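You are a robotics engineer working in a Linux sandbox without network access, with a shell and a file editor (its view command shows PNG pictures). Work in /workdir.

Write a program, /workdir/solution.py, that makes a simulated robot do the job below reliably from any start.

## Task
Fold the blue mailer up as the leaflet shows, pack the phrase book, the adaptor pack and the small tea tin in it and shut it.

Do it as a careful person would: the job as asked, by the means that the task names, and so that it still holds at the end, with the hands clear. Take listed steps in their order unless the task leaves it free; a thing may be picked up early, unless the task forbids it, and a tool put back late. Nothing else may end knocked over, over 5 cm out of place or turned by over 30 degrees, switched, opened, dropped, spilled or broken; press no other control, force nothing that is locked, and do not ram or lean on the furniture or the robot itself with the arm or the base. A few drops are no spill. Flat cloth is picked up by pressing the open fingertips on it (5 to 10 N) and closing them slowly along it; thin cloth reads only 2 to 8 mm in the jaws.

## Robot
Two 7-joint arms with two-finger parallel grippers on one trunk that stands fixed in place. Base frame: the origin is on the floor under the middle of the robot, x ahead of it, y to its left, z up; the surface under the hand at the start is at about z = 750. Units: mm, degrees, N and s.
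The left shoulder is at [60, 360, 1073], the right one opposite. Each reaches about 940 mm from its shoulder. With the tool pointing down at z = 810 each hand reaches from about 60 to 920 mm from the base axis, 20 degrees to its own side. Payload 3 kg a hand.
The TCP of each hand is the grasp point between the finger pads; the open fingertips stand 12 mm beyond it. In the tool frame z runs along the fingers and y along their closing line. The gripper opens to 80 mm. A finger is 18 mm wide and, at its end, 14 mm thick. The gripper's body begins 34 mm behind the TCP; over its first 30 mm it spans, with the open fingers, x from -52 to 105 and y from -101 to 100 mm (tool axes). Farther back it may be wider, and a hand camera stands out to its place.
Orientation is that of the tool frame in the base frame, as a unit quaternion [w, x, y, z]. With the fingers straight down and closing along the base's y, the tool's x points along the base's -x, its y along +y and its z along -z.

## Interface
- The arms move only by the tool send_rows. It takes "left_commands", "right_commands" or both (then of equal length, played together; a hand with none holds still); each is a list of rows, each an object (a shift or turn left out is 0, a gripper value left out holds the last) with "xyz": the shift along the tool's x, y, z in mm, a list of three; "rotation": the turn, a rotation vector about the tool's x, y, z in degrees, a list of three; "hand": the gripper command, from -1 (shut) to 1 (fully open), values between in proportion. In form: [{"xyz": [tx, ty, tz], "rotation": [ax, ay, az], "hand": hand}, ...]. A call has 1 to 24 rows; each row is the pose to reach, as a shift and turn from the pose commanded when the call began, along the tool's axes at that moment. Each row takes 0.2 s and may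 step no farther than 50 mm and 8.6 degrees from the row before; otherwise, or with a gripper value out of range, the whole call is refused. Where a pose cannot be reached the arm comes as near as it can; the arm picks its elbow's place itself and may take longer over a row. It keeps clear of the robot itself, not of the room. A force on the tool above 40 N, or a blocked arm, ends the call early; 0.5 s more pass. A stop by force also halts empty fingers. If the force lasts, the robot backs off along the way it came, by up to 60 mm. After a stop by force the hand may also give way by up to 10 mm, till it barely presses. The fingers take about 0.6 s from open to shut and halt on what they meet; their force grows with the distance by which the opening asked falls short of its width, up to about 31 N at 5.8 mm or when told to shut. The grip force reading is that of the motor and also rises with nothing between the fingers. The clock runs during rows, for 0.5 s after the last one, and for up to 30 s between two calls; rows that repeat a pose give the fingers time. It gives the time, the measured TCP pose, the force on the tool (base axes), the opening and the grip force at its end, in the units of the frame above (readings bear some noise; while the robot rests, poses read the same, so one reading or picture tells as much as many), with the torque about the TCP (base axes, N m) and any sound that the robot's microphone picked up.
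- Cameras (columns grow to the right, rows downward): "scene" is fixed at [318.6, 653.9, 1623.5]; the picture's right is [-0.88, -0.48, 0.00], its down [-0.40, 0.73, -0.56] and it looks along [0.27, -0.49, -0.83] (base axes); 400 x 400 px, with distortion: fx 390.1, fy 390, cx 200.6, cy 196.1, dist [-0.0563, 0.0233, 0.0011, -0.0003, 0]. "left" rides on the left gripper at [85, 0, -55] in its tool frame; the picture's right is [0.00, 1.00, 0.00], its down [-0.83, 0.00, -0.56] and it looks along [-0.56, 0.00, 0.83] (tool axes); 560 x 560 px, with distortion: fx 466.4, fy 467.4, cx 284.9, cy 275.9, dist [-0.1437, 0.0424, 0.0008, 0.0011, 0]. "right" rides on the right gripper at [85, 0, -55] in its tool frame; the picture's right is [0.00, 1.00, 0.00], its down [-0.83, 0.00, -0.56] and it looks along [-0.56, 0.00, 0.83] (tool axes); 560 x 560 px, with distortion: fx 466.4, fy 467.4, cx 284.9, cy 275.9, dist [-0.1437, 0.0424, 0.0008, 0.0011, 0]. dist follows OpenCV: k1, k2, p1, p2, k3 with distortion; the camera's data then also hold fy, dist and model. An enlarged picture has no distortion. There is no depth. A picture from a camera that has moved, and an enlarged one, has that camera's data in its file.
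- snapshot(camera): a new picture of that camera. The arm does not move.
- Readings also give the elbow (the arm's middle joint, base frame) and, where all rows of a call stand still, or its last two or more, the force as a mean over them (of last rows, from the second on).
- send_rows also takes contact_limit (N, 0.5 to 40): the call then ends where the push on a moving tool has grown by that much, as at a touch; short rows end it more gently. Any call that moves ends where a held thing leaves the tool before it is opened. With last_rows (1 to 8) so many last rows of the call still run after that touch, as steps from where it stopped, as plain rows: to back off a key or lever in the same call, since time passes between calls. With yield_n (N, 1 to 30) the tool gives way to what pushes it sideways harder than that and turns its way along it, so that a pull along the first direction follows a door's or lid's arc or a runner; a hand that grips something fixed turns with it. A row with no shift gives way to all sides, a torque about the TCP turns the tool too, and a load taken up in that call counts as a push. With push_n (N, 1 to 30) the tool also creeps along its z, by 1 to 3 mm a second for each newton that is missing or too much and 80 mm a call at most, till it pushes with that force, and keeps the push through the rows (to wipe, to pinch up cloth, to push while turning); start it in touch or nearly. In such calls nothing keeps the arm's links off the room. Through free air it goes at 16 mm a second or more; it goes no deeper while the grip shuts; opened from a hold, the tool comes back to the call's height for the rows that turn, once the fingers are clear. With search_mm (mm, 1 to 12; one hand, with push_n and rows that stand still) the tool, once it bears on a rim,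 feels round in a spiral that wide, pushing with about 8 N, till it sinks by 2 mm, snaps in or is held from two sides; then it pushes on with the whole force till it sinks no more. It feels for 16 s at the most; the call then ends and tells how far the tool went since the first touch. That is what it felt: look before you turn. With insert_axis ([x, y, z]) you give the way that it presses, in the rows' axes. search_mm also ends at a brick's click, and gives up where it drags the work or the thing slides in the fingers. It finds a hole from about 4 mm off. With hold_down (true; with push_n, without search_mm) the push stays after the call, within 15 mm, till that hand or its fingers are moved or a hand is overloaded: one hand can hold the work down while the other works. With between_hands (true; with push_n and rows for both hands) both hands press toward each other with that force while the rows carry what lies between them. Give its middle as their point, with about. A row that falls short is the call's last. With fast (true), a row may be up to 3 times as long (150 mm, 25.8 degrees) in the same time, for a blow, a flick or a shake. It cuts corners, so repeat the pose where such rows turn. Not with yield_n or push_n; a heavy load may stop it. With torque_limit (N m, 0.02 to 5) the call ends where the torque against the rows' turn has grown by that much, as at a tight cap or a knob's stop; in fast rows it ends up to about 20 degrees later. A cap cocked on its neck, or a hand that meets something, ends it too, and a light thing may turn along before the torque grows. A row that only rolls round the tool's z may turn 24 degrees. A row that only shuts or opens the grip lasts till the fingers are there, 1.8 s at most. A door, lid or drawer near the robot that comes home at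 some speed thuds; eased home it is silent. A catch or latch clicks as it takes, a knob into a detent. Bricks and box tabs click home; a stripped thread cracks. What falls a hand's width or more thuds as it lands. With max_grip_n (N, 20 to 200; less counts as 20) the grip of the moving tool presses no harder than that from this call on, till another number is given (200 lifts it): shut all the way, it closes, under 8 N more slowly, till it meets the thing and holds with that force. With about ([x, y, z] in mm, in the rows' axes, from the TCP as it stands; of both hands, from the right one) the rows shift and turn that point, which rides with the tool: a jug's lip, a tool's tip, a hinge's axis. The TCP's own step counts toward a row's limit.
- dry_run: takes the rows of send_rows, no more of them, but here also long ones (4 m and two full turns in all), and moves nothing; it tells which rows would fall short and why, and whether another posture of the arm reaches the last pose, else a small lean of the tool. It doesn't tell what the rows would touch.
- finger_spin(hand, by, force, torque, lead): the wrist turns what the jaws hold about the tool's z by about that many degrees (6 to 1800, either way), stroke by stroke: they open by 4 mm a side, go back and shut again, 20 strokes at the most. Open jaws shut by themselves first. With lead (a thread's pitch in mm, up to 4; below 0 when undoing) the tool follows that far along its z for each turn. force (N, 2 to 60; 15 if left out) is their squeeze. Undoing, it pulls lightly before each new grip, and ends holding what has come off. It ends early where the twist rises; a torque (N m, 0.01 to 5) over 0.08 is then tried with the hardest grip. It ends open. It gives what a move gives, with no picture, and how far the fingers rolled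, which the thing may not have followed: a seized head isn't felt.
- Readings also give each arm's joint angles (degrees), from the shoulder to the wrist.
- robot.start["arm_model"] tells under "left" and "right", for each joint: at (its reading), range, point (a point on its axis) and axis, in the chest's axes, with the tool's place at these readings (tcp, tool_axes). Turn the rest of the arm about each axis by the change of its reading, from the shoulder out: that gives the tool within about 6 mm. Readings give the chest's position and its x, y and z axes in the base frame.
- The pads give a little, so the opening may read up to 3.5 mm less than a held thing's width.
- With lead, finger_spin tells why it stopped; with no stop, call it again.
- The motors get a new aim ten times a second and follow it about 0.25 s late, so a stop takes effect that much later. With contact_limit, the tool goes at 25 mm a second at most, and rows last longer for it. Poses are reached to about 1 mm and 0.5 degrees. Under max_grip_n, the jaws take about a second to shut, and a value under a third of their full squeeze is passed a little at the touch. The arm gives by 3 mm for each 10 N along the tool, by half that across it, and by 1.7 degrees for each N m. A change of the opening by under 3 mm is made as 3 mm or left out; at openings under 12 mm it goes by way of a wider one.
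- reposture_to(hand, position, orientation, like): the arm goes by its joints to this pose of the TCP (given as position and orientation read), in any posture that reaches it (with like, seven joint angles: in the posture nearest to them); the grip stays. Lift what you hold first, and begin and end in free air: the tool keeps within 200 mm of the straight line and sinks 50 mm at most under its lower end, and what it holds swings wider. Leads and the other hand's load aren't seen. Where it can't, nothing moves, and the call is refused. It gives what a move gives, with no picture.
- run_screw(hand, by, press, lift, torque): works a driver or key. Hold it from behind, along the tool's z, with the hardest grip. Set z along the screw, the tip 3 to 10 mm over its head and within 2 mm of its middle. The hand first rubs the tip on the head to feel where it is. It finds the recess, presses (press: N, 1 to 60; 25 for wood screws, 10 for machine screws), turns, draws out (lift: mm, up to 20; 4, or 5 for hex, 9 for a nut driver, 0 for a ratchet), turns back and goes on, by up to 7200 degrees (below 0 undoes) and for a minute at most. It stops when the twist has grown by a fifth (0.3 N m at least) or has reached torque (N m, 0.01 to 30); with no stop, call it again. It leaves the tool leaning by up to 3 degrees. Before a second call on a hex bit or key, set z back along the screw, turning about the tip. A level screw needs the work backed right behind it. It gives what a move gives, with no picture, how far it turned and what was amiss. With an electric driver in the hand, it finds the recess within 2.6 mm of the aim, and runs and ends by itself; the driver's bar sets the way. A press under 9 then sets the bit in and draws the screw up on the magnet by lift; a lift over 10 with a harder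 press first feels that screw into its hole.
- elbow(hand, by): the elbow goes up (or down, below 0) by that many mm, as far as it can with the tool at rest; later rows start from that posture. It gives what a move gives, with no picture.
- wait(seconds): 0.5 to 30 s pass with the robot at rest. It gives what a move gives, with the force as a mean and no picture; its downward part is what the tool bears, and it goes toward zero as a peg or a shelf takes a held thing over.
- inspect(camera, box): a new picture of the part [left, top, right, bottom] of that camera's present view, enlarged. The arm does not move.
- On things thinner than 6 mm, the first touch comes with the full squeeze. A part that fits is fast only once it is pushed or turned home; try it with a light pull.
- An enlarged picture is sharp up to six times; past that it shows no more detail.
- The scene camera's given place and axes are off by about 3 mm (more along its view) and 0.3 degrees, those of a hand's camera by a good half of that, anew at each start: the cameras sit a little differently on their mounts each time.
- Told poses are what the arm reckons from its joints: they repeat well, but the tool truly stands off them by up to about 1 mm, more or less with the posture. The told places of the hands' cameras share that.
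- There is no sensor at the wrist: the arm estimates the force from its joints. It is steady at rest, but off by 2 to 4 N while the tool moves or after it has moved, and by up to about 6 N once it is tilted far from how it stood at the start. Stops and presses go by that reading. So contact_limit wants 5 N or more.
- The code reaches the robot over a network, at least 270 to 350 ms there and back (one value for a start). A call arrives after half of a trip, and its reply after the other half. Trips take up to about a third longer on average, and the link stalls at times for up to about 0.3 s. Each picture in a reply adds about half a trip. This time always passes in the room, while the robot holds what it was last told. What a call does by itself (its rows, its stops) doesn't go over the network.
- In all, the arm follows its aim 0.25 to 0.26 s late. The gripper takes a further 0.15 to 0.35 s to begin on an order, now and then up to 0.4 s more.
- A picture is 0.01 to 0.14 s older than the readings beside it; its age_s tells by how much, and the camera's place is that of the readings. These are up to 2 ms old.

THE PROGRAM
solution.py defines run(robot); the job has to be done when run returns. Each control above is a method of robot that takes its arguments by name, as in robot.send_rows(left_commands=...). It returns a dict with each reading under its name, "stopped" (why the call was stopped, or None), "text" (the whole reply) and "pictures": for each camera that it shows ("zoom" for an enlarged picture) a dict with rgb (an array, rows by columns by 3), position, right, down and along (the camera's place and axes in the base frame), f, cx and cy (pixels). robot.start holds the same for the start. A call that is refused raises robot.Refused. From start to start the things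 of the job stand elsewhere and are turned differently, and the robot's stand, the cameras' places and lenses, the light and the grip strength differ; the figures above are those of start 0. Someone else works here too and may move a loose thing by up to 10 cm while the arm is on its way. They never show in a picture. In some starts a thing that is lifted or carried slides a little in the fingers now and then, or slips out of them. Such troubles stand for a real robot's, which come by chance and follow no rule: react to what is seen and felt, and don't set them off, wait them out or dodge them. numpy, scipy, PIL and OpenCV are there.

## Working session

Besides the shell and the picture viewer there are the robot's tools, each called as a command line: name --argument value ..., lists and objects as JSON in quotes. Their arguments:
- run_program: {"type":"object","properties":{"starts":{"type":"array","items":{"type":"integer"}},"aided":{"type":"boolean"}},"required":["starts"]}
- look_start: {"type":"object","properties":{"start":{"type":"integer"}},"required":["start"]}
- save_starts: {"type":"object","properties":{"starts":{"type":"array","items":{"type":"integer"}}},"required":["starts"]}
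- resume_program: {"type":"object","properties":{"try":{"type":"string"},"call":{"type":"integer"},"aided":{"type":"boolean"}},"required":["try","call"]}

Start 0 reads:
time_s: 0.0
left_position: [561.9, 243.6, 1083.4]
left_orientation: [0.0, 0.001, 1.0, 0.0]
left_wrist_force: [0.0, 0.0, 0.0]
left_moment: [0.0, 0.0, 0.0]
left_width: 79.9
left_grasp_force: 0.0
left_joint angles: [7.1, -6.1, 5.7, 123.8, 0.7, 62.3, 12.5]
left_elbow: [106.8, 346.0, 1395.9]
right_position: [464.2, -248.5, 999.1]
right_orientation: [0.0, 0.0, 1.0, 0.0]
right_wrist_force: [0.0, 0.0, 0.0]
right_moment: [0.0, 0.0, 0.0]
right_width: 79.9
right_grasp_force: 0.1
right_joint angles: [7.9, -16.6, 7.6, 148.0, 2.9, 48.5, 13.2]
right_elbow: [46.9, -351.0, 1399.0]
chest position: [-0.0, 0.0, 1073.0]
chest axes: [[1.0, -0.0004, 0.0], [0.0004, 1.0, 0.0], [0.0, 0.0, 1.0]]
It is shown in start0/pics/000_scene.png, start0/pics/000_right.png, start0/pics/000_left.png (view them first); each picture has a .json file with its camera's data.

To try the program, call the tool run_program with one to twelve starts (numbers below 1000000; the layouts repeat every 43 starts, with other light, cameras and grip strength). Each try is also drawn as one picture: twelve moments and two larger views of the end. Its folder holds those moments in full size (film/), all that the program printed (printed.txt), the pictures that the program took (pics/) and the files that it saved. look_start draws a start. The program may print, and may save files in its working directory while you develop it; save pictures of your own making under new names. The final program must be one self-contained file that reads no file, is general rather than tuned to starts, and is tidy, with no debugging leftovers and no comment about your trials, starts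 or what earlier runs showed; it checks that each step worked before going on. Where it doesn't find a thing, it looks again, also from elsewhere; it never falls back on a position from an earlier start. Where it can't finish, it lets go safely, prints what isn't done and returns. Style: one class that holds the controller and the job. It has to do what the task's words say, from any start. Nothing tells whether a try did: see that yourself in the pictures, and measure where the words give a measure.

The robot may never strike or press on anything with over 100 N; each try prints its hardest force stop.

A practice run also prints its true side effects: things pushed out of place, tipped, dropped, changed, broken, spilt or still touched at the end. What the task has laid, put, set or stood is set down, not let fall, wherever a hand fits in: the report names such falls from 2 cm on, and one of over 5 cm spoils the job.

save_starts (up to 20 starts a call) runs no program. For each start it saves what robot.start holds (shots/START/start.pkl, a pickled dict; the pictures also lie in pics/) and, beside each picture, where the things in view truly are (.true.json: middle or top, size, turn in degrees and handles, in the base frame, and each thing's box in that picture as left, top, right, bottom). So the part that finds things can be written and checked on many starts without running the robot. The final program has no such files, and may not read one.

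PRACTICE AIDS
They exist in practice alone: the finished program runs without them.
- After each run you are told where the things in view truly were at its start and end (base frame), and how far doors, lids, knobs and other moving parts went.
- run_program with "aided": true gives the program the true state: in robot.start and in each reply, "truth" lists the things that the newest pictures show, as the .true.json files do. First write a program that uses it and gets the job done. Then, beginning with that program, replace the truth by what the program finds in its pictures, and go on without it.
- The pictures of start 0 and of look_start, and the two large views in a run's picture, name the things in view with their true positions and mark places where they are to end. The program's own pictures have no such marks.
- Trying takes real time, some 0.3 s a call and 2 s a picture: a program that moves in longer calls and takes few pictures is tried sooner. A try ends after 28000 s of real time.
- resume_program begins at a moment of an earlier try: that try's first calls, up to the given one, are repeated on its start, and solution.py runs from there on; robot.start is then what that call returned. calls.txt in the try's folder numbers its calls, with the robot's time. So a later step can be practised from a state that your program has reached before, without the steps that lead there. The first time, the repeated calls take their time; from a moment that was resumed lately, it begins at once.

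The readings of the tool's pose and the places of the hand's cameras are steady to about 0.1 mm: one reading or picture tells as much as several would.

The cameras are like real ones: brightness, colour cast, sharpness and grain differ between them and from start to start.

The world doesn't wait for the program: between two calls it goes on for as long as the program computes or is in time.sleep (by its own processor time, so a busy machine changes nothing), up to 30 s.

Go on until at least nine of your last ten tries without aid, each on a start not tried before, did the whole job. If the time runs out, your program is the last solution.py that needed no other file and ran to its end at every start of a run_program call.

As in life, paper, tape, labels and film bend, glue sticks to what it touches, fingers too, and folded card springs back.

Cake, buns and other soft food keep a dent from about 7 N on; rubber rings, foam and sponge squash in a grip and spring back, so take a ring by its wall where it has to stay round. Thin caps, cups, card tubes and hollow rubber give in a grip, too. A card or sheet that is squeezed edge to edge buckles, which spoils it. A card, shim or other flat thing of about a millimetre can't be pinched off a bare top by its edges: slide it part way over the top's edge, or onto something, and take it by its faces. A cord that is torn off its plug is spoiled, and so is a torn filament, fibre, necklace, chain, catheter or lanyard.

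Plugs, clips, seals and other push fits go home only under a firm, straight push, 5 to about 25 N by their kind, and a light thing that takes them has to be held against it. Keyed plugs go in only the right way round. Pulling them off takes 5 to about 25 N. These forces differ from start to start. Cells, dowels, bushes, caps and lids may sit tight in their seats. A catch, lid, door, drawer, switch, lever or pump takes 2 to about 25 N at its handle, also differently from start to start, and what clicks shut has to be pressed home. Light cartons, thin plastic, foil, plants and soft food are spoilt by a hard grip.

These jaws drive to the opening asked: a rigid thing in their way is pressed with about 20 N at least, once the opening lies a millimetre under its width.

```bash
cd /workdir; ls -laR . | head -50; cat start0/pics/*.json; nproc; free -g; python3 -V; pip list 2>/dev/null | head -50
```

```text
.:
total 16
drwxr-xr-x  4 agent agent 4096 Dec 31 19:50 .
drwxr-xr-x 22 root  root  4096 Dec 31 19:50 ..
drwxr-xr-x  2 agent agent 4096 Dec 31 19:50 pics
drwxr-xr-x  3 agent agent 4096 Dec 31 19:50 start0

./pics:
total 8
drwxr-xr-x 2 agent agent 4096 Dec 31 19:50 .
drwxr-xr-x 4 agent agent 4096 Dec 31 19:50 ..

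./start0:
total 12
drwxr-xr-x 3 agent agent 4096 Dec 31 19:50 .
drwxr-xr-x 4 agent agent 4096 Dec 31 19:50 ..
drwxr-xr-x 2 agent agent 4096 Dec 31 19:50 pics

./start0/pics:
total 1000
drwxr-xr-x 2 agent agent   4096 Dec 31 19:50 .
drwxr-xr-x 3 agent agent   4096 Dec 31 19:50 ..
-rw-r--r-- 1 agent agent    271 Jan  1  1970 000_left.json
-rw-r--r-- 1 agent agent 382965 Jan  1  1970 000_left.png
-rw-r--r-- 1 agent agent    272 Jan  1  1970 000_right.json
-rw-r--r-- 1 agent agent 379580 Jan  1  1970 000_right.png
-rw-r--r-- 1 agent agent    276 Jan  1  1970 000_scene.json
-rw-r--r-- 1 agent agent 236876 Jan  1  1970 000_scene.png
{"position": [476.3, 243.5, 1138.5], "right": [0.0006, 1.0, 0.0018], "down": [0.8264, -0.0015, 0.5631], "along": [0.5631, 0.0013, -0.8264], "f": 466.4, "cx": 284.9, "cy": 275.9, "fy": 467.4, "dist": [-0.1437, 0.0424, 0.0008, 0.0011, 0], "model": "radial", "age_s": 0.035}{"position": [379.7, -249.0, 1053.1], "right": [0.0003, 1.0, 0.0022], "down": [0.8267, -0.0015, 0.5626], "along": [0.5626, 0.0016, -0.8267], "f": 466.4, "cx": 284.9, "cy": 275.9, "fy": 467.4, "dist": [-0.1437, 0.0424, 0.0008, 0.0011, 0], "model": "radial", "age_s": 0.027}{"position": [318.6, 653.9, 1623.5], "right": [-0.8785, -0.4777, 0.0], "down": [-0.3952, 0.7268, -0.5617], "along": [0.2683, -0.4935, -0.8273], "f": 390.1, "cx": 200.6, "cy": 196.1, "fy": 390.0, "dist": [-0.0563, 0.0233, 0.0011, -0.0003, 0], "model": "radial", "age_s": 0.021}2
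               total        used        free      shared  buff/cache   available
Mem:               3           0           3           0           0           3
Swap:              0           0           0
Python 3.13.15
```

View /workdir/start0/pics/000_scene.png

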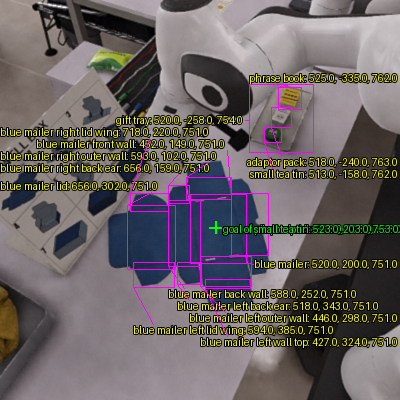

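View /workdir/start0/pics/000_right.png

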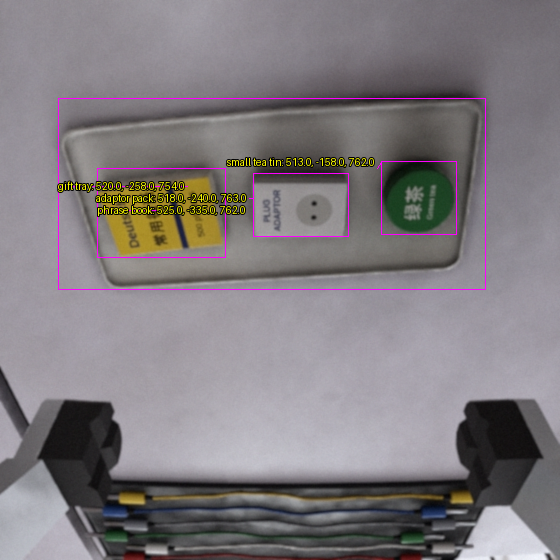

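View /workdir/start0/pics/000_left.png

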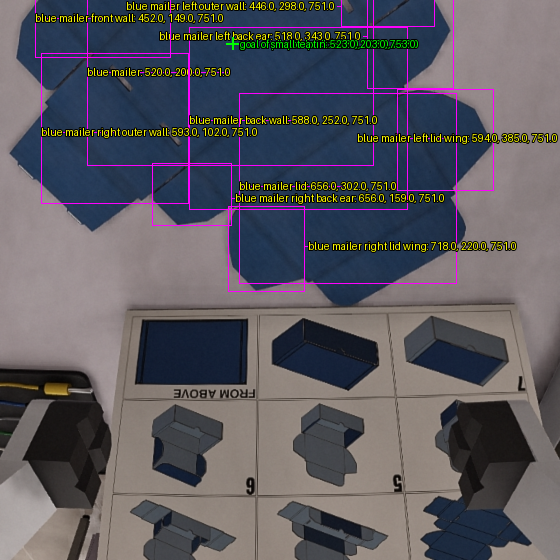

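save_starts --starts '[0,1,2,3,4,5,6,7,8,9,10,11,12,13,14,15,16,17,18,19]'

```text
shots/0: start.pkl, pics/000_scene.true.json, pics/000_right.true.json, pics/000_left.true.json
shots/1: start.pkl, pics/000_scene.true.json, pics/000_right.true.json, pics/000_left.true.json
shots/2: start.pkl, pics/000_scene.true.json, pics/000_right.true.json, pics/000_left.true.json
shots/3: start.pkl, pics/000_scene.true.json, pics/000_right.true.json, pics/000_left.true.json
shots/4: start.pkl, pics/000_scene.true.json, pics/000_right.true.json, pics/000_left.true.json
shots/5: start.pkl, pics/000_scene.true.json, pics/000_right.true.json, pics/000_left.true.json
shots/6: start.pkl, pics/000_scene.true.json, pics/000_right.true.json, pics/000_left.true.json
shots/7: start.pkl, pics/000_scene.true.json, pics/000_right.true.json, pics/000_left.true.json
shots/8: start.pkl, pics/000_scene.true.json, pics/000_right.true.json, pics/000_left.true.json
shots/9: start.pkl, pics/000_scene.true.json, pics/000_right.true.json, pics/000_left.true.json
shots/10: start.pkl, pics/000_scene.true.json, pics/000_right.true.json, pics/000_left.true.json
shots/11: start.pkl, pics/000_scene.true.json, pics/000_right.true.json, pics/000_left.true.json
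shots/12: start.pkl, pics/000_scene.true.json, pics/000_right.true.json, pics/000_left.true.json
shots/13: start.pkl, pics/000_scene.true.json, pics/000_right.true.json, pics/000_left.true.json
shots/14: start.pkl, pics/000_scene.true.json, pics/000_right.true.json, pics/000_left.true.json
shots/15: start.pkl, pics/000_scene.true.json, pics/000_right.true.json, pics/000_left.true.json
shots/16: start.pkl, pics/000_scene.true.json, pics/000_right.true.json, pics/000_left.true.json
shots/17: start.pkl, pics/000_scene.true.json, pics/000_right.true.json, pics/000_left.true.json
shots/18: start.pkl, pics/000_scene.true.json, pics/000_right.true.json, pics/000_left.true.json
shots/19: start.pkl, pics/000_scene.true.json, pics/000_right.true.json, pics/000_left.true.json
```

```bash
cd /workdir; ls -R shots | head -40; python3 -c "
import numpy, scipy, cv2, PIL
print(numpy.__version__, scipy.__version__, cv2.__version__, PIL.__version__)
"; python3 -c "import matplotlib" ; python3 -c "import mujoco"
```

```text
shots:
0
1
10
11
12
13
14
15
16
17
18
19
2
3
4
5
6
7
8
9

shots/0:
pics
start.pkl

shots/0/pics:
000_left.json
000_left.png
000_left.true.json
000_right.json
000_right.png
000_right.true.json
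000_scene.json
000_scene.png
000_scene.true.json

shots/1:
pics
start.pkl
2.3.5 1.16.1 4.12.0 12.3.0Traceback (most recent call last):
  File "<string>", line 1, in <module>
    import matplotlib
ModuleNotFoundError: No module named 'matplotlib'
```

```bash
cd /workdir; python3 -c "
import json,pickle
for c in ['scene','left']:
    d=json.load(open(f'shots/0/pics/000_{c}.true.json'))
    print(type(d))
    for x in (d if isinstance(d,list) else d.items()): print(x)
s=pickle.load(open('shots/0/start.pkl','rb'))
for k,v in s.items():
    if k!='pictures': print(k,v)
print({k:(v if k!='rgb' else v.shape) for k,v in s['pictures']['left'].items()})
"; python3 -c "import mujoco; print(mujoco.__version__)"; python3 -m pip list 2>/dev/null; ls $(python3 -c "import site;print(site.getsitepackages()[0])")
```

```text
<class 'dict'>
('time_s', 0.0)
('things', [{'name': 'blue mailer', 'centre': [520.0, 200.0, 751.0], 'size': [186.0, 113.0, 3.0], 'yaw': -53.0, 'tilt': 0, 'foot_top_z': [750.0, 753.0], 'box': [190, 194, 246, 263]}, {'name': 'phrase book', 'centre': [525.0, -335.0, 762.0], 'size': [52.0, 78.0, 16.0], 'yaw': -173.0, 'tilt': 0, 'foot_top_z': [754.0, 770.0], 'box': [278, 87, 301, 109]}, {'name': 'blue mailer inside', 'top': [523.0, 203.0, 753.0], 'size': [142.0, 86.0], 'yaw': -53.0}, {'name': 'adaptor pack', 'centre': [518.0, -240.0, 763.0], 'size': [40.0, 62.0, 18.0], 'yaw': 180.0, 'tilt': 0, 'foot_top_z': [754.0, 772.0], 'box': [271, 107, 291, 127]}, {'name': 'small tea tin', 'centre': [513.0, -158.0, 762.0], 'size': [48.0, 48.0, 17.0], 'yaw': -176.0, 'tilt': 0, 'foot_top_z': [754.0, 771.0], 'box': [264, 127, 281, 142]}, {'name': 'gift tray', 'centre': [520.0, -258.0, 754.0], 'size': [130.0, 280.0, 9.0], 'yaw': -176.0, 'tilt': 0, 'foot_top_z': [750.0, 759.0], 'box': [249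, 84, 313, 152]}, {'name': 'blue mailer back wall', 'centre': [588.0, 252.0, 751.0], 'moves': 'turns', 'axis': [0.6, -0.8, 0.0], 'pivot': [565.0, 234.0, 751.0], 'now': -0.0, 'shut_open': [90.0, 0.0], 'box': [168, 200, 200, 266]}, {'name': 'blue mailer left back ear', 'centre': [518.0, 343.0, 751.0], 'handles': [[504.0, 356.0, 751.0]], 'moves': 'turns', 'axis': [0.8, 0.6, 0.0], 'pivot': [535.0, 324.0, 751.0], 'now': 0.0, 'shut_open': [90.0, 0.0], 'box': [177, 262, 201, 284]}, {'name': 'blue mailer lid', 'centre': [656.0, 302.0, 751.0], 'moves': 'turns', 'axis': [0.6, -0.8, 0.0], 'pivot': [612.0, 269.0, 751.0], 'now': -0.0, 'shut_open': [90.0, 0.0], 'box': [127, 205, 175, 269]}, {'name': 'blue mailer right back ear', 'centre': [656.0, 159.0, 751.0], 'handles': [[665.0, 141.0, 751.0]], 'moves': 'turns', 'axis': [-0.8, -0.6, 0.0], 'pivot': [643.0, 180.0, 751.0], 'now': 0.0, 'shut_open': [90.0, 0.0], 'box': [168, 185, 189, 203]}, {'name': 'blue mailer left outer wall', 'centre': [446.0, 298.0, 751.0], 'moves': 'turns', 'axis': [0.8, 0.6, 0.0], 'pivot': [464.0, 275.0, 751.0], 'now': -0.0, 'shut_open': [90.0, 0.0], 'box': [200, 256, 251, 286]}, {'name': 'blue mailer right outer wall', 'centre': [593.0, 102.0, 751.0], 'moves': 'turns', 'axis': [-0.8, -0.6, 0.0], 'pivot': [576.0, 126.0, 751.0], 'now': -0.0, 'shut_open': [90.0, 0.0], 'box': [186, 177, 231, 199]}, {'name': 'blue mailer front wall', 'centre': [452.0, 149.0, 751.0], 'moves': 'turns', 'axis': [-0.6, 0.8, 0.0], 'pivot': [475.0, 166.0, 751.0], 'now': 0.0, 'shut_open': [90.0, 0.0], 'box': [231, 193, 268, 255]}, {'name': 'blue mailer left lid wing', 'centre': [594.0, 385.0, 751.0], 'handles': [[592.0, 408.0, 751.0]], 'moves': 'turns', 'axis': [0.8, 0.6, 0.0], 'pivot': [605.0, 367.0, 751.0], 'now': 0.0, 'shut_open': [90.0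, 0.0], 'box': [133, 262, 174, 287]}, {'name': 'blue mailer left wall top', 'centre': [427.0, 324.0, 751.0], 'moves': 'turns', 'axis': [0.8, 0.6, 0.0], 'pivot': [429.0, 321.0, 751.0], 'now': 0.0, 'shut_open': [90.0, 0.0], 'box': [205, 279, 250, 288]}, {'name': 'blue mailer right lid wing', 'centre': [718.0, 220.0, 751.0], 'handles': [[739.0, 211.0, 751.0]], 'moves': 'turns', 'axis': [-0.8, -0.6, 0.0], 'pivot': [703.0, 235.0, 751.0], 'now': 0.0, 'shut_open': [90.0, 0.0], 'box': [130, 193, 168, 211]}])
<class 'dict'>
('time_s', 0.0)
('things', [{'name': 'blue mailer', 'centre': [520.0, 200.0, 751.0], 'size': [186.0, 113.0, 3.0], 'yaw': -53.0, 'tilt': 0, 'foot_top_z': [750.0, 753.0], 'box': [87, -21, 373, 165]}, {'name': 'phrase book', 'centre': [525.0, -335.0, 762.0], 'size': [52.0, 78.0, 16.0], 'yaw': -173.0, 'tilt': 0, 'foot_top_z': [754.0, 770.0]}, {'name': 'blue mailer inside', 'top': [523.0, 203.0, 753.0], 'size': [142.0, 86.0], 'yaw': -53.0}, {'name': 'adaptor pack', 'centre': [518.0, -240.0, 763.0], 'size': [40.0, 62.0, 18.0], 'yaw': 180.0, 'tilt': 0, 'foot_top_z': [754.0, 772.0]}, {'name': 'small tea tin', 'centre': [513.0, -158.0, 762.0], 'size': [48.0, 48.0, 17.0], 'yaw': -176.0, 'tilt': 0, 'foot_top_z': [754.0, 771.0]}, {'name': 'gift tray', 'centre': [520.0, -258.0, 754.0], 'size': [130.0, 280.0, 9.0], 'yaw': -176.0, 'tilt': 0, 'foot_top_z': [750.0, 759.0]}, {'name': 'blue mailer back wall', 'centre': [588.0, 252.0, 751.0], 'moves': 'turns', 'axis': [0.6, -0.8, 0.0], 'pivot': [565.0, 234.0, 751.0], 'now': -0.0, 'shut_open': [90.0, 0.0], 'box': [189, 27, 407, 209]}, {'name': 'blue mailer left back ear', 'centre': [518.0, 343.0, 751.0], 'handles': [[504.0, 356.0, 751.0]], 'moves': 'turns', 'axis': [0.8, 0.6, 0.0], 'pivot': [535.0, 324.0, 751.0], 'now': 0.0, 'shut_open':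 [90.0, 0.0], 'box': [367, -11, 453, 88]}, {'name': 'blue mailer lid', 'centre': [656.0, 302.0, 751.0], 'moves': 'turns', 'axis': [0.6, -0.8, 0.0], 'pivot': [612.0, 269.0, 751.0], 'now': -0.0, 'shut_open': [90.0, 0.0], 'box': [239, 93, 456, 283]}, {'name': 'blue mailer right back ear', 'centre': [656.0, 159.0, 751.0], 'handles': [[665.0, 141.0, 751.0]], 'moves': 'turns', 'axis': [-0.8, -0.6, 0.0], 'pivot': [643.0, 180.0, 751.0], 'now': 0.0, 'shut_open': [90.0, 0.0], 'box': [152, 163, 231, 225]}, {'name': 'blue mailer left outer wall', 'centre': [446.0, 298.0, 751.0], 'moves': 'turns', 'axis': [0.8, 0.6, 0.0], 'pivot': [464.0, 275.0, 751.0], 'now': -0.0, 'shut_open': [90.0, 0.0], 'box': [341, -22, 434, 26]}, {'name': 'blue mailer right outer wall', 'centre': [593.0, 102.0, 751.0], 'moves': 'turns', 'axis': [-0.8, -0.6, 0.0], 'pivot': [576.0, 126.0, 751.0], 'now': -0.0, 'shut_open': [90.0, 0.0], 'box': [41, 53, 188, 203]}, {'name': 'blue mailer front wall', 'centre': [452.0, 149.0, 751.0], 'moves': 'turns', 'axis': [-0.6, 0.8, 0.0], 'pivot': [475.0, 166.0, 751.0], 'now': 0.0, 'shut_open': [90.0, 0.0], 'box': [35, -20, 170, 57]}, {'name': 'blue mailer left lid wing', 'centre': [594.0, 385.0, 751.0], 'handles': [[592.0, 408.0, 751.0]], 'moves': 'turns', 'axis': [0.8, 0.6, 0.0], 'pivot': [605.0, 367.0, 751.0], 'now': 0.0, 'shut_open': [90.0, 0.0], 'box': [397, 89, 493, 190]}, {'name': 'blue mailer left wall top', 'centre': [427.0, 324.0, 751.0], 'moves': 'turns', 'axis': [0.8, 0.6, 0.0], 'pivot': [429.0, 321.0, 751.0], 'now': 0.0, 'shut_open': [90.0, 0.0]}, {'name': 'blue mailer right lid wing', 'centre': [718.0, 220.0, 751.0], 'handles': [[739.0, 211.0, 751.0]], 'moves': 'turns', 'axis': [-0.8, -0.6, 0.0], 'pivot': [703.0, 235.0, 751.0], 'now': 0.0, 'shut_open': [90.0, 0.0],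 'box': [228, 206, 304, 291]}])
stopped None
text time_s: 0.0
left_position: [561.9, 243.6, 1083.4]
left_orientation: [0.0, 0.001, 1.0, 0.0]
left_wrist_force: [0.0, 0.0, 0.0]
left_moment: [0.0, 0.0, 0.0]
left_width: 79.9
left_grasp_force: 0.0
left_joint angles: [7.1, -6.1, 5.7, 123.8, 0.7, 62.3, 12.5]
left_elbow: [106.8, 346.0, 1395.9]
right_position: [464.2, -248.5, 999.1]
right_orientation: [0.0, 0.0, 1.0, 0.0]
right_wrist_force: [0.0, 0.0, 0.0]
right_moment: [0.0, 0.0, 0.0]
right_width: 79.9
right_grasp_force: 0.1
right_joint angles: [7.9, -16.6, 7.6, 148.0, 2.9, 48.5, 13.2]
right_elbow: [46.9, -351.0, 1399.0]
chest position: [-0.0, 0.0, 1073.0]
chest axes: [[1.0, -0.0004, 0.0], [0.0004, 1.0, 0.0], [0.0, 0.0, 1.0]]
time_s 0.0
left_position [561.9, 243.6, 1083.4]
left_orientation [0.0, 0.001, 1.0, 0.0]
left_wrist_force [0.0, 0.0, 0.0]
left_moment [0.0, 0.0, 0.0]
left_width 79.9
left_grasp_force 0.0
left_joint angles [7.1, -6.1, 5.7, 123.8, 0.7, 62.3, 12.5]
left_elbow [106.8, 346.0, 1395.9]
right_position [464.2, -248.5, 999.1]
right_orientation [0.0, 0.0, 1.0, 0.0]
right_wrist_force [0.0, 0.0, 0.0]
right_moment [0.0, 0.0, 0.0]
right_width 79.9
right_grasp_force 0.1
right_joint angles [7.9, -16.6, 7.6, 148.0, 2.9, 48.5, 13.2]
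right_elbow [46.9, -351.0, 1399.0]
chest position [-0.0, 0.0, 1073.0]
chest axes [[1.0, -0.0004, 0.0], [0.0004, 1.0, 0.0], [0.0, 0.0, 1.0]]
arm_model {'left': {'at': [7.14, -6.08, 5.74, 123.77, 0.68, 62.27, 12.5], 'range': [[-164.0, 164.0], [-99.0, 99.0], [-164.0, 164.0], [6.0, 174.0], [-164.0, 164.0], [-33.0, 179.0], [-209.0, 119.0]], 'point': [[60.0, 360.0, 0.0], [60.0, 360.0, 0.0], [26.8, 364.2, 314.2], [106.8, 345.8, 322.9], [475.8, 262.8, 217.4], [475.8, 262.8, 217.4], [561.8, 243.7, 110.4]], 'axis': [[0.0, 0.0, -1.0], [0.1243, 0.9923, 0.0], [0.1051, -0.0132, -0.9944], [0.2223, 0.9749, 0.0106], [-0.8642, 0.192, 0.465], [0.2169, 0.9762, 0.0], [-0.0004, 0.0001, 1.0]], 'slides': [False, False, False, False, False, False, False], 'tcp': [561.8, 243.7, 10.4], 'tool_axes': [[-1.0, 0.0005, -0.0004], [0.0005, 1.0, -0.0001], [0.0004, -0.0001, -1.0]]}, 'right': {'at': [7.87, -16.59, 7.57, 148.04, 2.93, 48.46, 13.2], 'range': [[-164.0, 164.0], [-99.0, 99.0], [-164.0, 164.0], [6.0, 174.0], [-164.0, 164.0], [-33.0, 179.0], [-209.0, 119.0]], 'point': [[60.0, -360.0, 0.0], [60.0, -360.0, 0.0], [-29.4, -372.3, 302.8], [46.8, -350.9, 326.2], [378.8, -268.6, 133.1], [378.8, -268.6, 133.1], [464.4, -248.5, 26.1]], 'axis': [[0.0, 0.0, 1.0], [-0.1369, 0.9906, 0.0], [-0.2828, -0.0391, 0.9584], [-0.2607, 0.9647, -0.0376], [0.7285, 0.1711, -0.6633], [-0.228, 0.9737, 0.0006], [-0.0003, 0.0006, -1.0]], 'slides': [False, False, False, False, False, False, False], 'tcp': [464.4, -248.5, -73.9], 'tool_axes': [[-1.0, 0.0002, 0.0003], [0.0002, 1.0, 0.0006], [-0.0003, 0.0006, -1.0]]}}
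{'position': array([ 476.3,  243.5, 1138.5]), 'right': array([6.0e-04, 1.0e+00, 1.8e-03]), 'down': array([ 0.8264, -0.0015,  0.5631]), 'along': array([ 0.5631,  0.0013, -0.8264]), 'f': 466.4, 'cx': 284.9, 'cy': 275.9, 'fy': 467.4, 'dist': array([-0.1437,  0.0424,  0.0008,  0.0011,  0.    ]), 'model': 'radial', 'age_s': 0.035, 'rgb': (560, 560, 3)}
3.10.0
OpenGL
PIL
__pycache__
absl
absl_py-2.2.2.dist-info
etils
etils-1.12.0.dist-info
fsspec
fsspec-2024.12.0.dist-info
glfw
glfw-2.10.0.dist-info
importlib_resources
importlib_resources-6.4.4.dist-info
mujoco
mujoco-3.10.0.dist-info
mujoco.libs
numpy
numpy-2.3.5.dist-info
numpy.libs
pillow-12.3.0.dist-info
pillow.libs
pyopengl-3.1.10.dist-info
scipy
scipy-1.16.1.dist-info
scipy.libs
typing_extensions-4.15.0.dist-info
typing_extensions.py
zipp
zipp-3.21.0.dist-info
```

```bash
cd /workdir; mkdir -p tmp; python3 -c "
from PIL import Image, ImageDraw
W=Image.new('RGB',(2000,1600))
for i in range(20):
    im=Image.open(f'shots/{i}/pics/000_scene.png').convert('RGB')
    ImageDraw.Draw(im).text((5,5),str(i),fill=(255,255,0))
    W.paste(im,((i%5)*400,(i//5)*400))
W.save('tmp/m.png')
"
```

```text
(no output)
```

View /workdir/tmp/m.png

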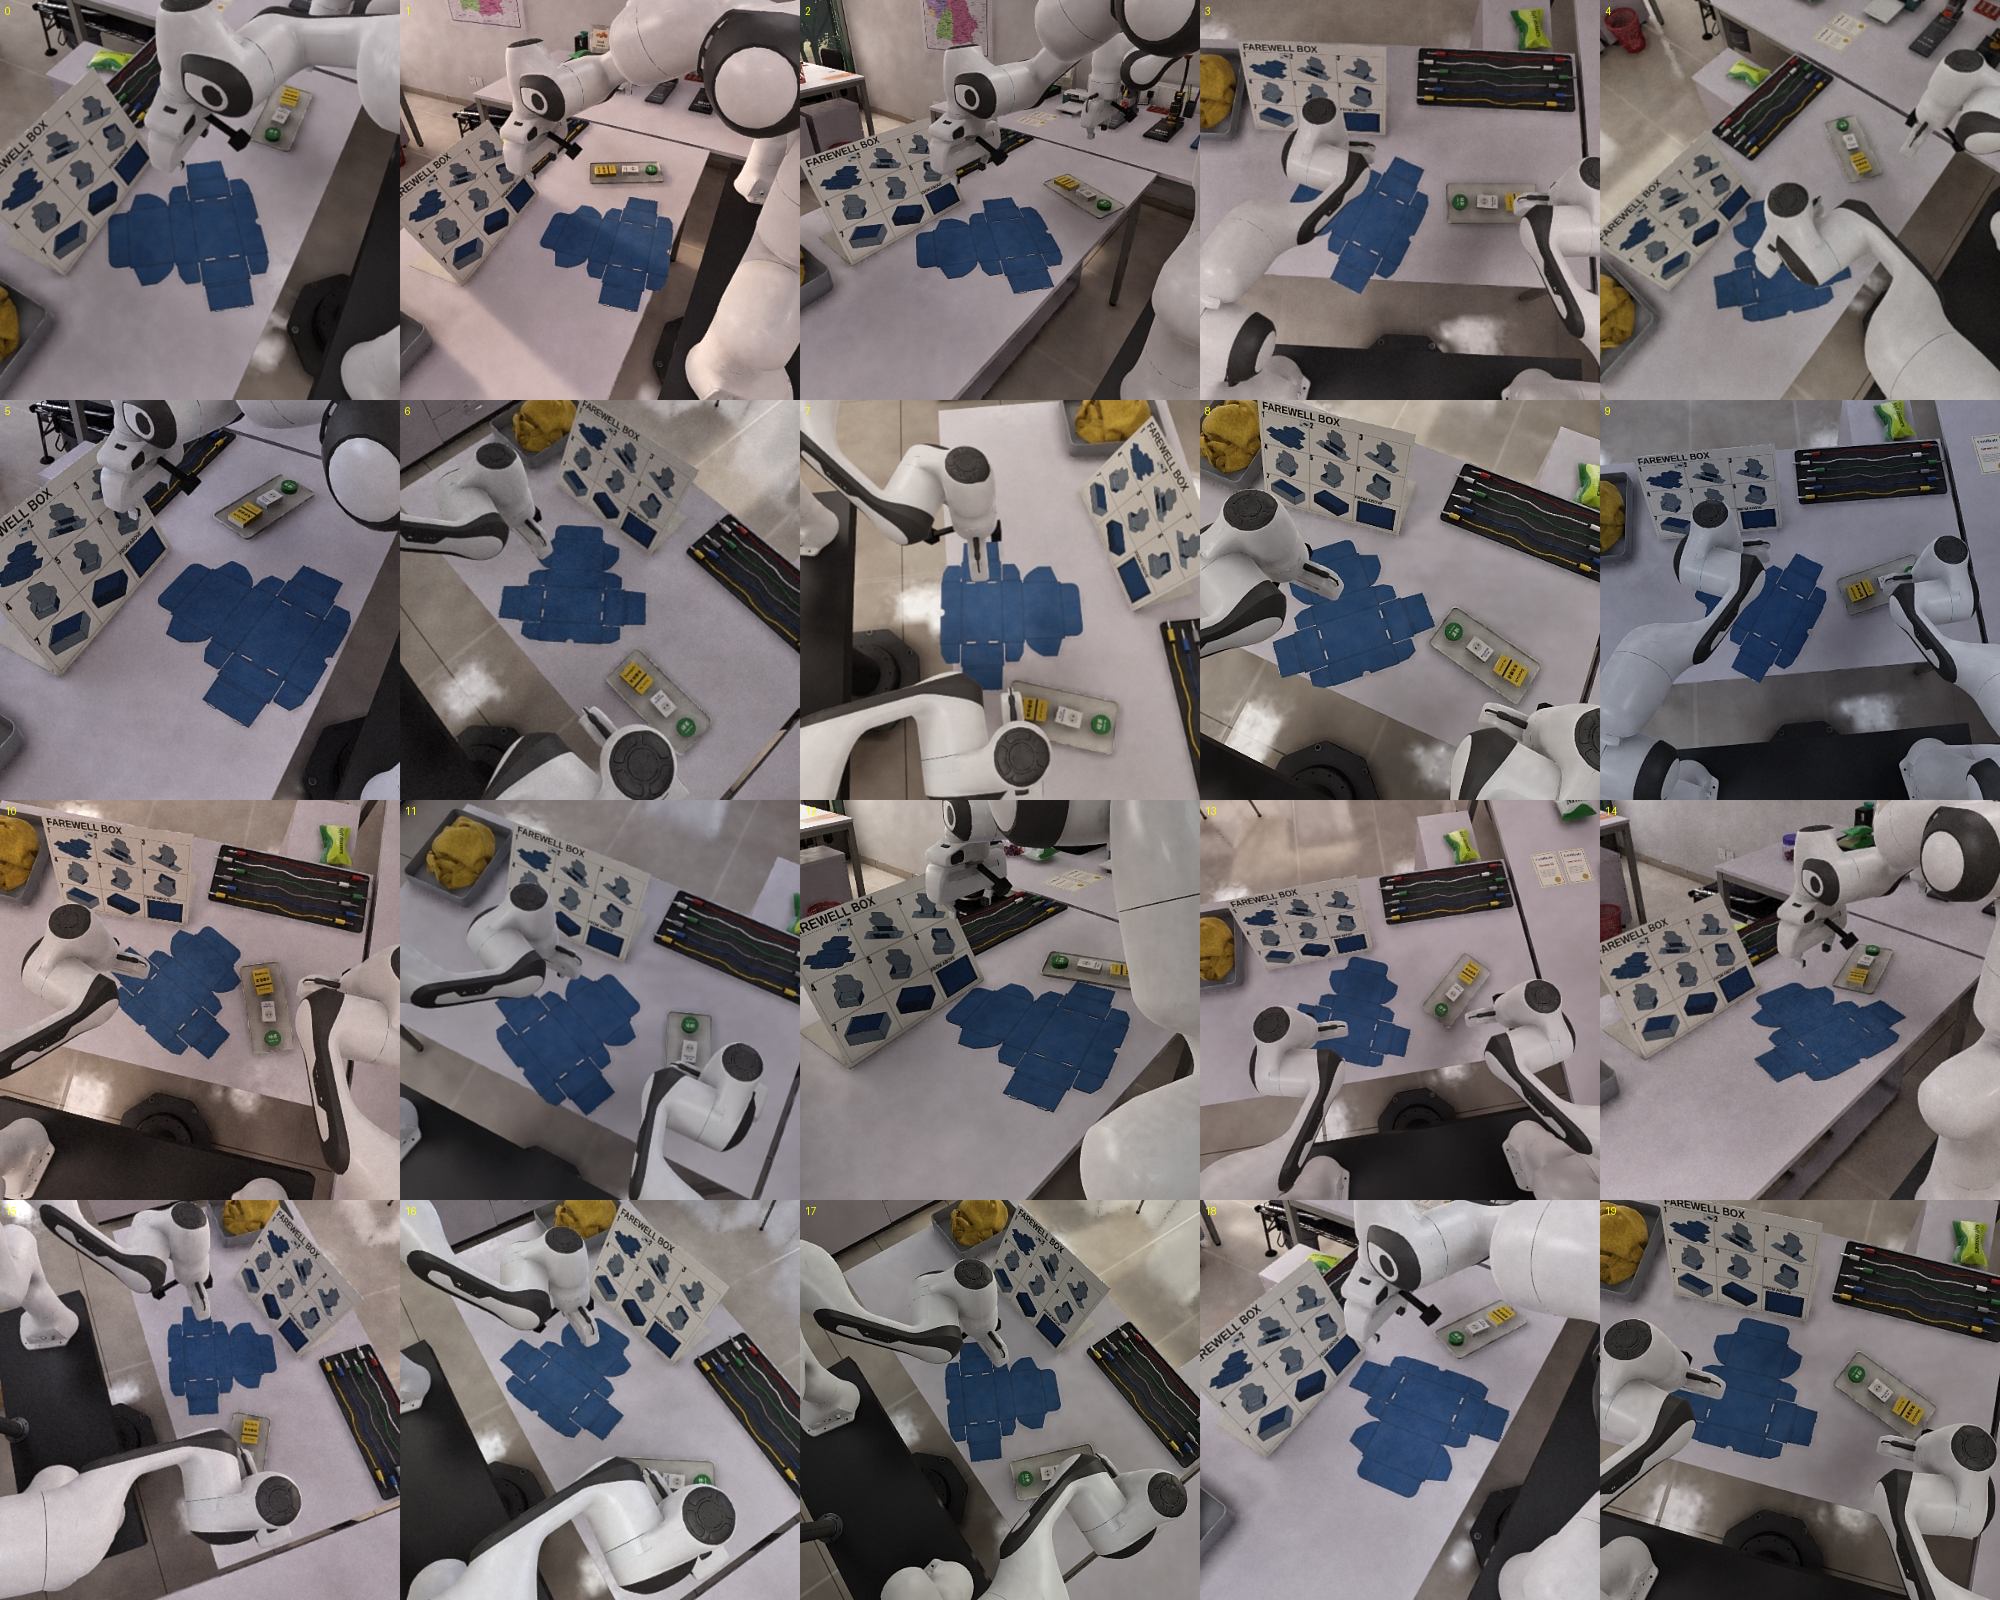

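```bash
cd /workdir; cat > tmp/lay.py <<'E'
import json,pickle,sys,os
for i in sorted(int(x) for x in os.listdir('shots')):
    T={}
    for c in ['scene','left','right']:
        f=f'shots/{i}/pics/000_{c}.true.json'
        if os.path.exists(f):
            for t in json.load(open(f))['things']: T[t['name']]=t
    s=pickle.load(open(f'shots/{i}/start.pkl','rb'))
    def g(n):
        t=T.get(n)
        return (tuple(int(x) for x in t['centre']),int(t['yaw']),tuple(int(x) for x in t['size'])) if t else None
    print(i,'M',g('blue mailer'),'B',g('phrase book'),'A',g('adaptor pack')[1:],'T',g('small tea tin')[2],'tray',g('gift tray')[:2], [int(x) for x in s['left_position']])
E
python3 tmp/lay.py; python3 - <<'E'
import json
N=set()
for i in range(20):
    for c in ['scene','left','right']:
        for t in json.load(open(f'/workdir/shots/{i}/pics/000_{c}.true.json'))['things']: N.add(t['name'])
print(sorted(N))
E
```

```text
0 M ((520, 200, 751), -53, (186, 113, 3)) B ((525, -335, 762), -173, (52, 78, 16)) A (180, (40, 62, 18)) T (48, 48, 17) tray ((520, -258, 754), -176) [561, 243, 1083]
1 M ((365, 106, 751), -79, (186, 113, 3)) B ((593, -183, 762), -59, (52, 78, 16)) A (-66, (40, 62, 18)) T (48, 48, 17) tray ((524, -219, 754), -62) [581, 206, 1041]
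2 M ((560, 148, 751), -39, (186, 113, 3)) B ((589, -216, 762), -104, (52, 78, 16)) A (-111, (40, 62, 18)) T (48, 48, 17) tray ((514, -193, 754), -107) [601, 271, 1000]
['adaptor pack', 'blue mailer', 'blue mailer back wall', 'blue mailer front wall', 'blue mailer inside', 'blue mailer left back ear', 'blue mailer left front ear', 'blue mailer left inner wall', 'blue mailer left lid wing', 'blue mailer left outer wall', 'blue mailer left wall top', 'blue mailer lid', 'blue mailer right back ear', 'blue mailer right front ear', 'blue mailer right inner wall', 'blue mailer right lid wing', 'blue mailer right outer wall', 'blue mailer right wall top', 'blue mailer tuck flap', 'blue plug', 'gift tray', 'leaflet', 'phrase book', 'small tea tin', 'yellow plug']Traceback (most recent call last):
  File "/workdir/tmp/lay.py", line 12, in <module>
    print(i,'M',g('blue mailer'),'B',g('phrase book'),'A',g('adaptor pack')[1:],'T',g('small tea tin')[2],'tray',g('gift tray')[:2], [int(x) for x in s['left_position']])
                                                                                                                 ~~~~~~~~~~~~~~^^^^
TypeError: 'NoneType' object is not subscriptable
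```

save_starts --starts '[20,21,22,23,24,25,26,27,28,29]'

```text
shots/20: start.pkl, pics/000_scene.true.json, pics/000_right.true.json, pics/000_left.true.json
shots/21: start.pkl, pics/000_scene.true.json, pics/000_right.true.json, pics/000_left.true.json
shots/22: start.pkl, pics/000_scene.true.json, pics/000_right.true.json, pics/000_left.true.json
shots/23: start.pkl, pics/000_scene.true.json, pics/000_right.true.json, pics/000_left.true.json
shots/24: start.pkl, pics/000_scene.true.json, pics/000_right.true.json, pics/000_left.true.json
shots/25: start.pkl, pics/000_scene.true.json, pics/000_right.true.json, pics/000_left.true.json
shots/26: start.pkl, pics/000_scene.true.json, pics/000_right.true.json, pics/000_left.true.json
shots/27: start.pkl, pics/000_scene.true.json, pics/000_right.true.json, pics/000_left.true.json
shots/28: start.pkl, pics/000_scene.true.json, pics/000_right.true.json, pics/000_left.true.json
shots/29: start.pkl, pics/000_scene.true.json, pics/000_right.true.json, pics/000_left.true.json
```

```bash
cd /workdir; cat > tmp/lay.py <<'E'
import json,pickle,sys,os
seen=False
for i in sorted(int(x) for x in os.listdir('shots')):
    T={}
    for c in ['scene','left','right']:
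        f=f'shots/{i}/pics/000_{c}.true.json'
        if os.path.exists(f):
            for t in json.load(open(f))['things']: T[t['name']]=t
    s=pickle.load(open(f'shots/{i}/start.pkl','rb'))
    def g(n):
        t=T.get(n)
        return (*(int(x) for x in t['centre']),int(t['yaw'])) if t else None
    print(i,'M',g('blue mailer'),T['blue mailer']['size'][:2],'tray',g('gift tray'),'leaf',g('leaflet'), [int(x) for x in s['left_position']],[int(x) for x in s['right_position']],s['chest position'][2])
    if i==10:
        TT=T
for t in TT.values(): 
    t.pop('box',None); print(t)
E
python3 tmp/lay.py
```

```text
0 M (520, 200, 751, -53) [186.0, 113.0] tray (520, -258, 754, -176) leaf None [561, 243, 1083] [464, -248, 999] 1073.0
1 M (365, 106, 751, -79) [186.0, 113.0] tray (524, -219, 754, -62) leaf (835, 245, 883, -85) [581, 206, 1041] [553, -329, 1049] 1073.1
2 M (560, 148, 751, -39) [186.0, 113.0] tray (514, -193, 754, -107) leaf None [601, 271, 1000] [486, -187, 997] 1072.8
3 M (530, 103, 751, -24) [186.0, 113.0] tray None leaf None [616, 203, 1021] [483, -319, 1092] 1073.1
4 M (571, 254, 751, -128) [186.0, 113.0] tray None leaf None [559, 204, 1025] [470, -233, 1049] 1072.9
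5 M (385, 141, 751, -94) [186.0, 113.0] tray (599, -236, 754, -16) leaf (814, 247, 883, -89) [681, 155, 1001] [544, -316, 1026] 1073.0
6 M (654, 105, 751, -45) [186.0, 113.0] tray None leaf None [631, 238, 992] [462, -289, 1087] 1073.0
7 M (548, 37, 751, -94) [186.0, 113.0] tray (724, -261, 754, 72) leaf None [558, 108, 1003] [592, -318, 990] 1073.2
8 M (566, 33, 751, -47) [186.0, 113.0] tray None leaf None [567, 118, 1071] [470, -395, 1080] 1073.0
9 M (545, 54, 751, -33) [186.0, 113.0] tray (620, -290, 754, 14) leaf None [601, 151, 1088] [510, -322, 1027] 1073.2
10 M (569, 49, 751, -118) [186.0, 113.0] tray None leaf None [576, 167, 1001] [590, -353, 1089] 1073.0
11 M (445, 70, 751, -114) [186.0, 113.0] tray (579, -291, 754, 111) leaf None [535, 114, 1062] [417, -352, 1052] 1072.9
12 M (433, 8, 751, -74) [186.0, 113.0] tray (531, -263, 754, 115) leaf (803, 187, 883, -86) [683, 47, 993] [573, -378, 1068] 1072.9
13 M (545, 197, 751, -113) [186.0, 113.0] tray (630, -216, 754, -137) leaf None [509, 257, 1010] [481, -256, 1005] 1073.0
14 M (523, 108, 751, -104) [186.0, 113.0] tray None leaf None [543, 174, 1020] [495, -277, 1062] 1072.8
15 M (526, 52, 751, -105) [186.0, 113.0] tray (560, -332, 754, -29) leaf None [526, 111, 1039] [485, -436, 1052] 1073.2
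16 M (471, 97, 751, -70) [186.0, 113.0] tray None leaf None [558, 127, 992] [477, -395, 1041] 1072.9
17 M (466, 78, 751, -118) [186.0, 113.0] tray (526, -271, 754, -113) leaf None [520, 117, 1052] [551, -380, 1030] 1073.2
18 M (481, 73, 751, 8) [186.0, 113.0] tray (473, -245, 754, 156) leaf (818, 230, 883, -90) [542, 155, 1069] [496, -305, 1048] 1072.9
19 M (539, 175, 751, -90) [186.0, 113.0] tray (686, -212, 754, 157) leaf None [526, 256, 1027] [506, -277, 985] 1072.9
20 M (605, 35, 751, -94) [186.0, 113.0] tray None leaf None [560, 153, 1015] [483, -381, 1046] 1072.9
21 M (513, 224, 751, -90) [186.0, 113.0] tray None leaf None [471, 217, 1017] [534, -217, 1068] 1073.1
22 M (477, 178, 751, -99) [186.0, 113.0] tray (647, -258, 754, 126) leaf None [554, 149, 1075] [577, -280, 1004] 1073.2
23 M (563, 147, 751, -130) [186.0, 113.0] tray (584, -214, 754, -113) leaf None [563, 190, 1052] [510, -252, 1086] 1073.0
24 M (499, 140, 751, -80) [186.0, 113.0] tray (574, -240, 754, 40) leaf None [614, 143, 1020] [568, -314, 1043] 1073.2
25 M (461, 116, 751, 27) [186.0, 113.0] tray (514, -265, 754, 56) leaf (787, 275, 883, -76) [606, 177, 1081] [523, -371, 1054] 1073.0
26 M (393, 110, 751, -45) [186.0, 113.0] tray (455, -278, 754, -109) leaf (824, 248, 883, -85) [648, 114, 1080] [472, -388, 1022] 1073.2
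27 M (538, -7, 751, -91) [186.0, 113.0] tray (589, -308, 754, 118) leaf None [574, 104, 1069] [449, -342, 1003] 1073.0
28 M (576, 127, 751, -60) [186.0, 113.0] tray None leaf None [593, 170, 1022] [597, -337, 1068] 1073.2
29 M (554, 68, 751, -111) [186.0, 113.0] tray (590, -289, 754, 15) leaf None [558, 168, 1052] [507, -281, 985] 1072.9
{'name': 'blue mailer', 'centre': [569.0, 49.0, 751.0], 'size': [186.0, 113.0, 3.0], 'yaw': -118.0, 'tilt': 0, 'foot_top_z': [750.0, 753.0]}
{'name': 'phrase book', 'centre': [694.0, -226.0, 762.0], 'size': [52.0, 78.0, 16.0], 'yaw': -66.0, 'tilt': 0, 'foot_top_z': [754.0, 770.0]}
{'name': 'blue mailer inside', 'top': [572.0, 47.0, 753.0], 'size': [142.0, 86.0], 'yaw': -118.0}
{'name': 'adaptor pack', 'centre': [604.0, -260.0, 763.0], 'size': [40.0, 62.0, 18.0], 'yaw': -73.0, 'tilt': 0, 'foot_top_z': [754.0, 772.0]}
{'name': 'small tea tin', 'centre': [527.0, -290.0, 762.0], 'size': [48.0, 48.0, 17.0], 'yaw': -69.0, 'tilt': 0, 'foot_top_z': [754.0, 771.0]}
{'name': 'blue mailer left front ear', 'centre': [549.0, 190.0, 751.0], 'handles': [[562.0, 206.0, 751.0]], 'moves': 'turns', 'axis': [0.88, -0.48, 0.0], 'pivot': [536.0, 169.0, 751.0], 'now': -0.0, 'shut_open': [90.0, 0.0]}
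{'name': 'blue mailer left outer wall', 'centre': [627.0, 157.0, 751.0], 'moves': 'turns', 'axis': [0.88, -0.48, 0.0], 'pivot': [613.0, 131.0, 751.0], 'now': -0.0, 'shut_open': [90.0, 0.0]}
{'name': 'blue mailer left wall top', 'centre': [642.0, 186.0, 751.0], 'moves': 'turns', 'axis': [0.88, -0.48, 0.0], 'pivot': [641.0, 182.0, 751.0], 'now': 0.0, 'shut_open': [90.0, 0.0]}
{'name': 'blue mailer left inner wall', 'centre': [657.0, 214.0, 751.0], 'handles': [[667.0, 232.0, 751.0]], 'moves': 'turns', 'axis': [0.88, -0.48, 0.0], 'pivot': [644.0, 188.0, 751.0], 'now': 0.0, 'shut_open': [90.0, 0.0]}
{'name': 'blue mailer front wall', 'centre': [494.0, 90.0, 751.0], 'moves': 'turns', 'axis': [0.48, 0.88, 0.0], 'pivot': [519.0, 76.0, 751.0], 'now': 0.0, 'shut_open': [90.0, 0.0]}
{'name': 'blue mailer left back ear', 'centre': [697.0, 110.0, 751.0], 'handles': [[703.0, 129.0, 751.0]], 'moves': 'turns', 'axis': [0.88, -0.48, 0.0], 'pivot': [687.0, 87.0, 751.0], 'now': 0.0, 'shut_open': [90.0, 0.0]}
{'name': 'blue mailer back wall', 'centre': [644.0, 9.0, 751.0], 'moves': 'turns', 'axis': [-0.48, -0.88, 0.0], 'pivot': [618.0, 23.0, 751.0], 'now': -0.0, 'shut_open': [90.0, 0.0]}
{'name': 'blue mailer left lid wing', 'centre': [768.0, 59.0, 751.0], 'handles': [[787.0, 71.0, 751.0]], 'moves': 'turns', 'axis': [0.88, -0.48, 0.0], 'pivot': [755.0, 42.0, 751.0], 'now': 0.0, 'shut_open': [90.0, 0.0]}
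{'name': 'blue mailer right front ear', 'centre': [440.0, -12.0, 751.0], 'handles': [[434.0, -31.0, 751.0]], 'moves': 'turns', 'axis': [-0.88, 0.48, 0.0], 'pivot': [450.0, 11.0, 751.0], 'now': -0.0, 'shut_open': [90.0, 0.0]}
{'name': 'blue mailer right outer wall', 'centre': [510.0, -58.0, 751.0], 'moves': 'turns', 'axis': [-0.88, 0.48, 0.0], 'pivot': [524.0, -33.0, 751.0], 'now': -0.0, 'shut_open': [90.0, 0.0]}
{'name': 'blue mailer lid', 'centre': [718.0, -31.0, 751.0], 'moves': 'turns', 'axis': [-0.48, -0.88, 0.0], 'pivot': [669.0, -5.0, 751.0], 'now': -0.0, 'shut_open': [90.0, 0.0]}
```

```bash
cd /workdir; cat > solution.py <<'E'
import numpy as np, pickle
from scipy.spatial.transform import Rotation as Rot
from PIL import Image

def quat(q): return Rot.from_quat([q[1],q[2],q[3],q[0]]).as_matrix()
DOWN=np.diag([-1.,1,-1])
def rz(a): return Rot.from_euler('z',a,degrees=True).as_matrix()
def ry(a): return Rot.from_euler('y',a,degrees=True).as_matrix()
class C:
    def __init__(s,robot):
        s.r=robot; s.last=robot.start
        s.P={h:(np.array(robot.start[h+'_position']),quat(robot.start[h+'_orientation'])) for h in('left','right')}
        s.n=0
    def go(s,h,p,R,hand=None,step=40):
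        p=np.array(p,float)
        p0,R0=s.P[h]
        rv=Rot.from_matrix(R0.T@R).as_rotvec(degrees=True)
        n=int(max(1,np.ceil(np.linalg.norm(p-p0)/step),np.ceil(np.linalg.norm(rv)/8)))
        poses=[(p0+(p-p0)*i/n,R0@Rot.from_rotvec(rv*i/n,degrees=True).as_matrix()) for i in range(1,n+1)]
        while poses:
            ch,poses=poses[:24],poses[24:]
            pa,Ra=s.P[h]
            rows=[dict(xyz=list(Ra.T@(q-pa)),rotation=list(Rot.from_matrix(Ra.T@Q).as_rotvec(degrees=True))) for q,Q in ch]
            if hand is not None:
                for r in rows: r['hand']=hand
            s.last=s.r.send_rows(**{h+'_commands':rows})
            s.P[h]=ch[-1]
        print(s.last['text'], list(s.last['pictures']))
    def keep(s,name,pic):
        Image.fromarray(pic['rgb']).save(name+'.png'); pickle.dump(pic,open(name+'.pkl','wb'))
def run(robot):
    c=C(robot)
    T={t['name']:t for t in robot.start['truth']}
    print(T)
    R=DOWN
    # camera looks ahead and down at the leaflet
    c.go('left',[560,245,1050],rz(0)@ry(-25)@DOWN)
    c.keep('leaf',robot.snapshot(camera='left')['pictures']['left'])
    c.go('left',[500,245,1100],rz(180)@DOWN if False else DOWN)
    m=np.array(T['blue mailer']['centre'])
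    Rc=ry(34)@DOWN
    c.go('left',[m[0]+80,m[1],1130],Rc)
    c.keep('top',robot.snapshot(camera='left')['pictures']['left'])
    for i,b in enumerate([[0,0,280,280],[280,0,560,280],[0,280,280,560],[280,280,560,560]]):
        c.keep(f'topz{i}',robot.inspect(camera='left',box=b)['pictures']['zoom'])
    c.go('left',[600,245,1050],rz(0)@ry(-15)@DOWN)
    c.keep('leaf2',robot.snapshot(camera='left')['pictures']['left'])
    for i,b in enumerate([[0,0,280,280],[280,0,560,280],[0,280,280,560],[280,280,560,560]]):
        c.keep(f'leafz{i}',robot.inspect(camera='left',box=b)['pictures']['zoom'])
E
```

```text
(no output)
```

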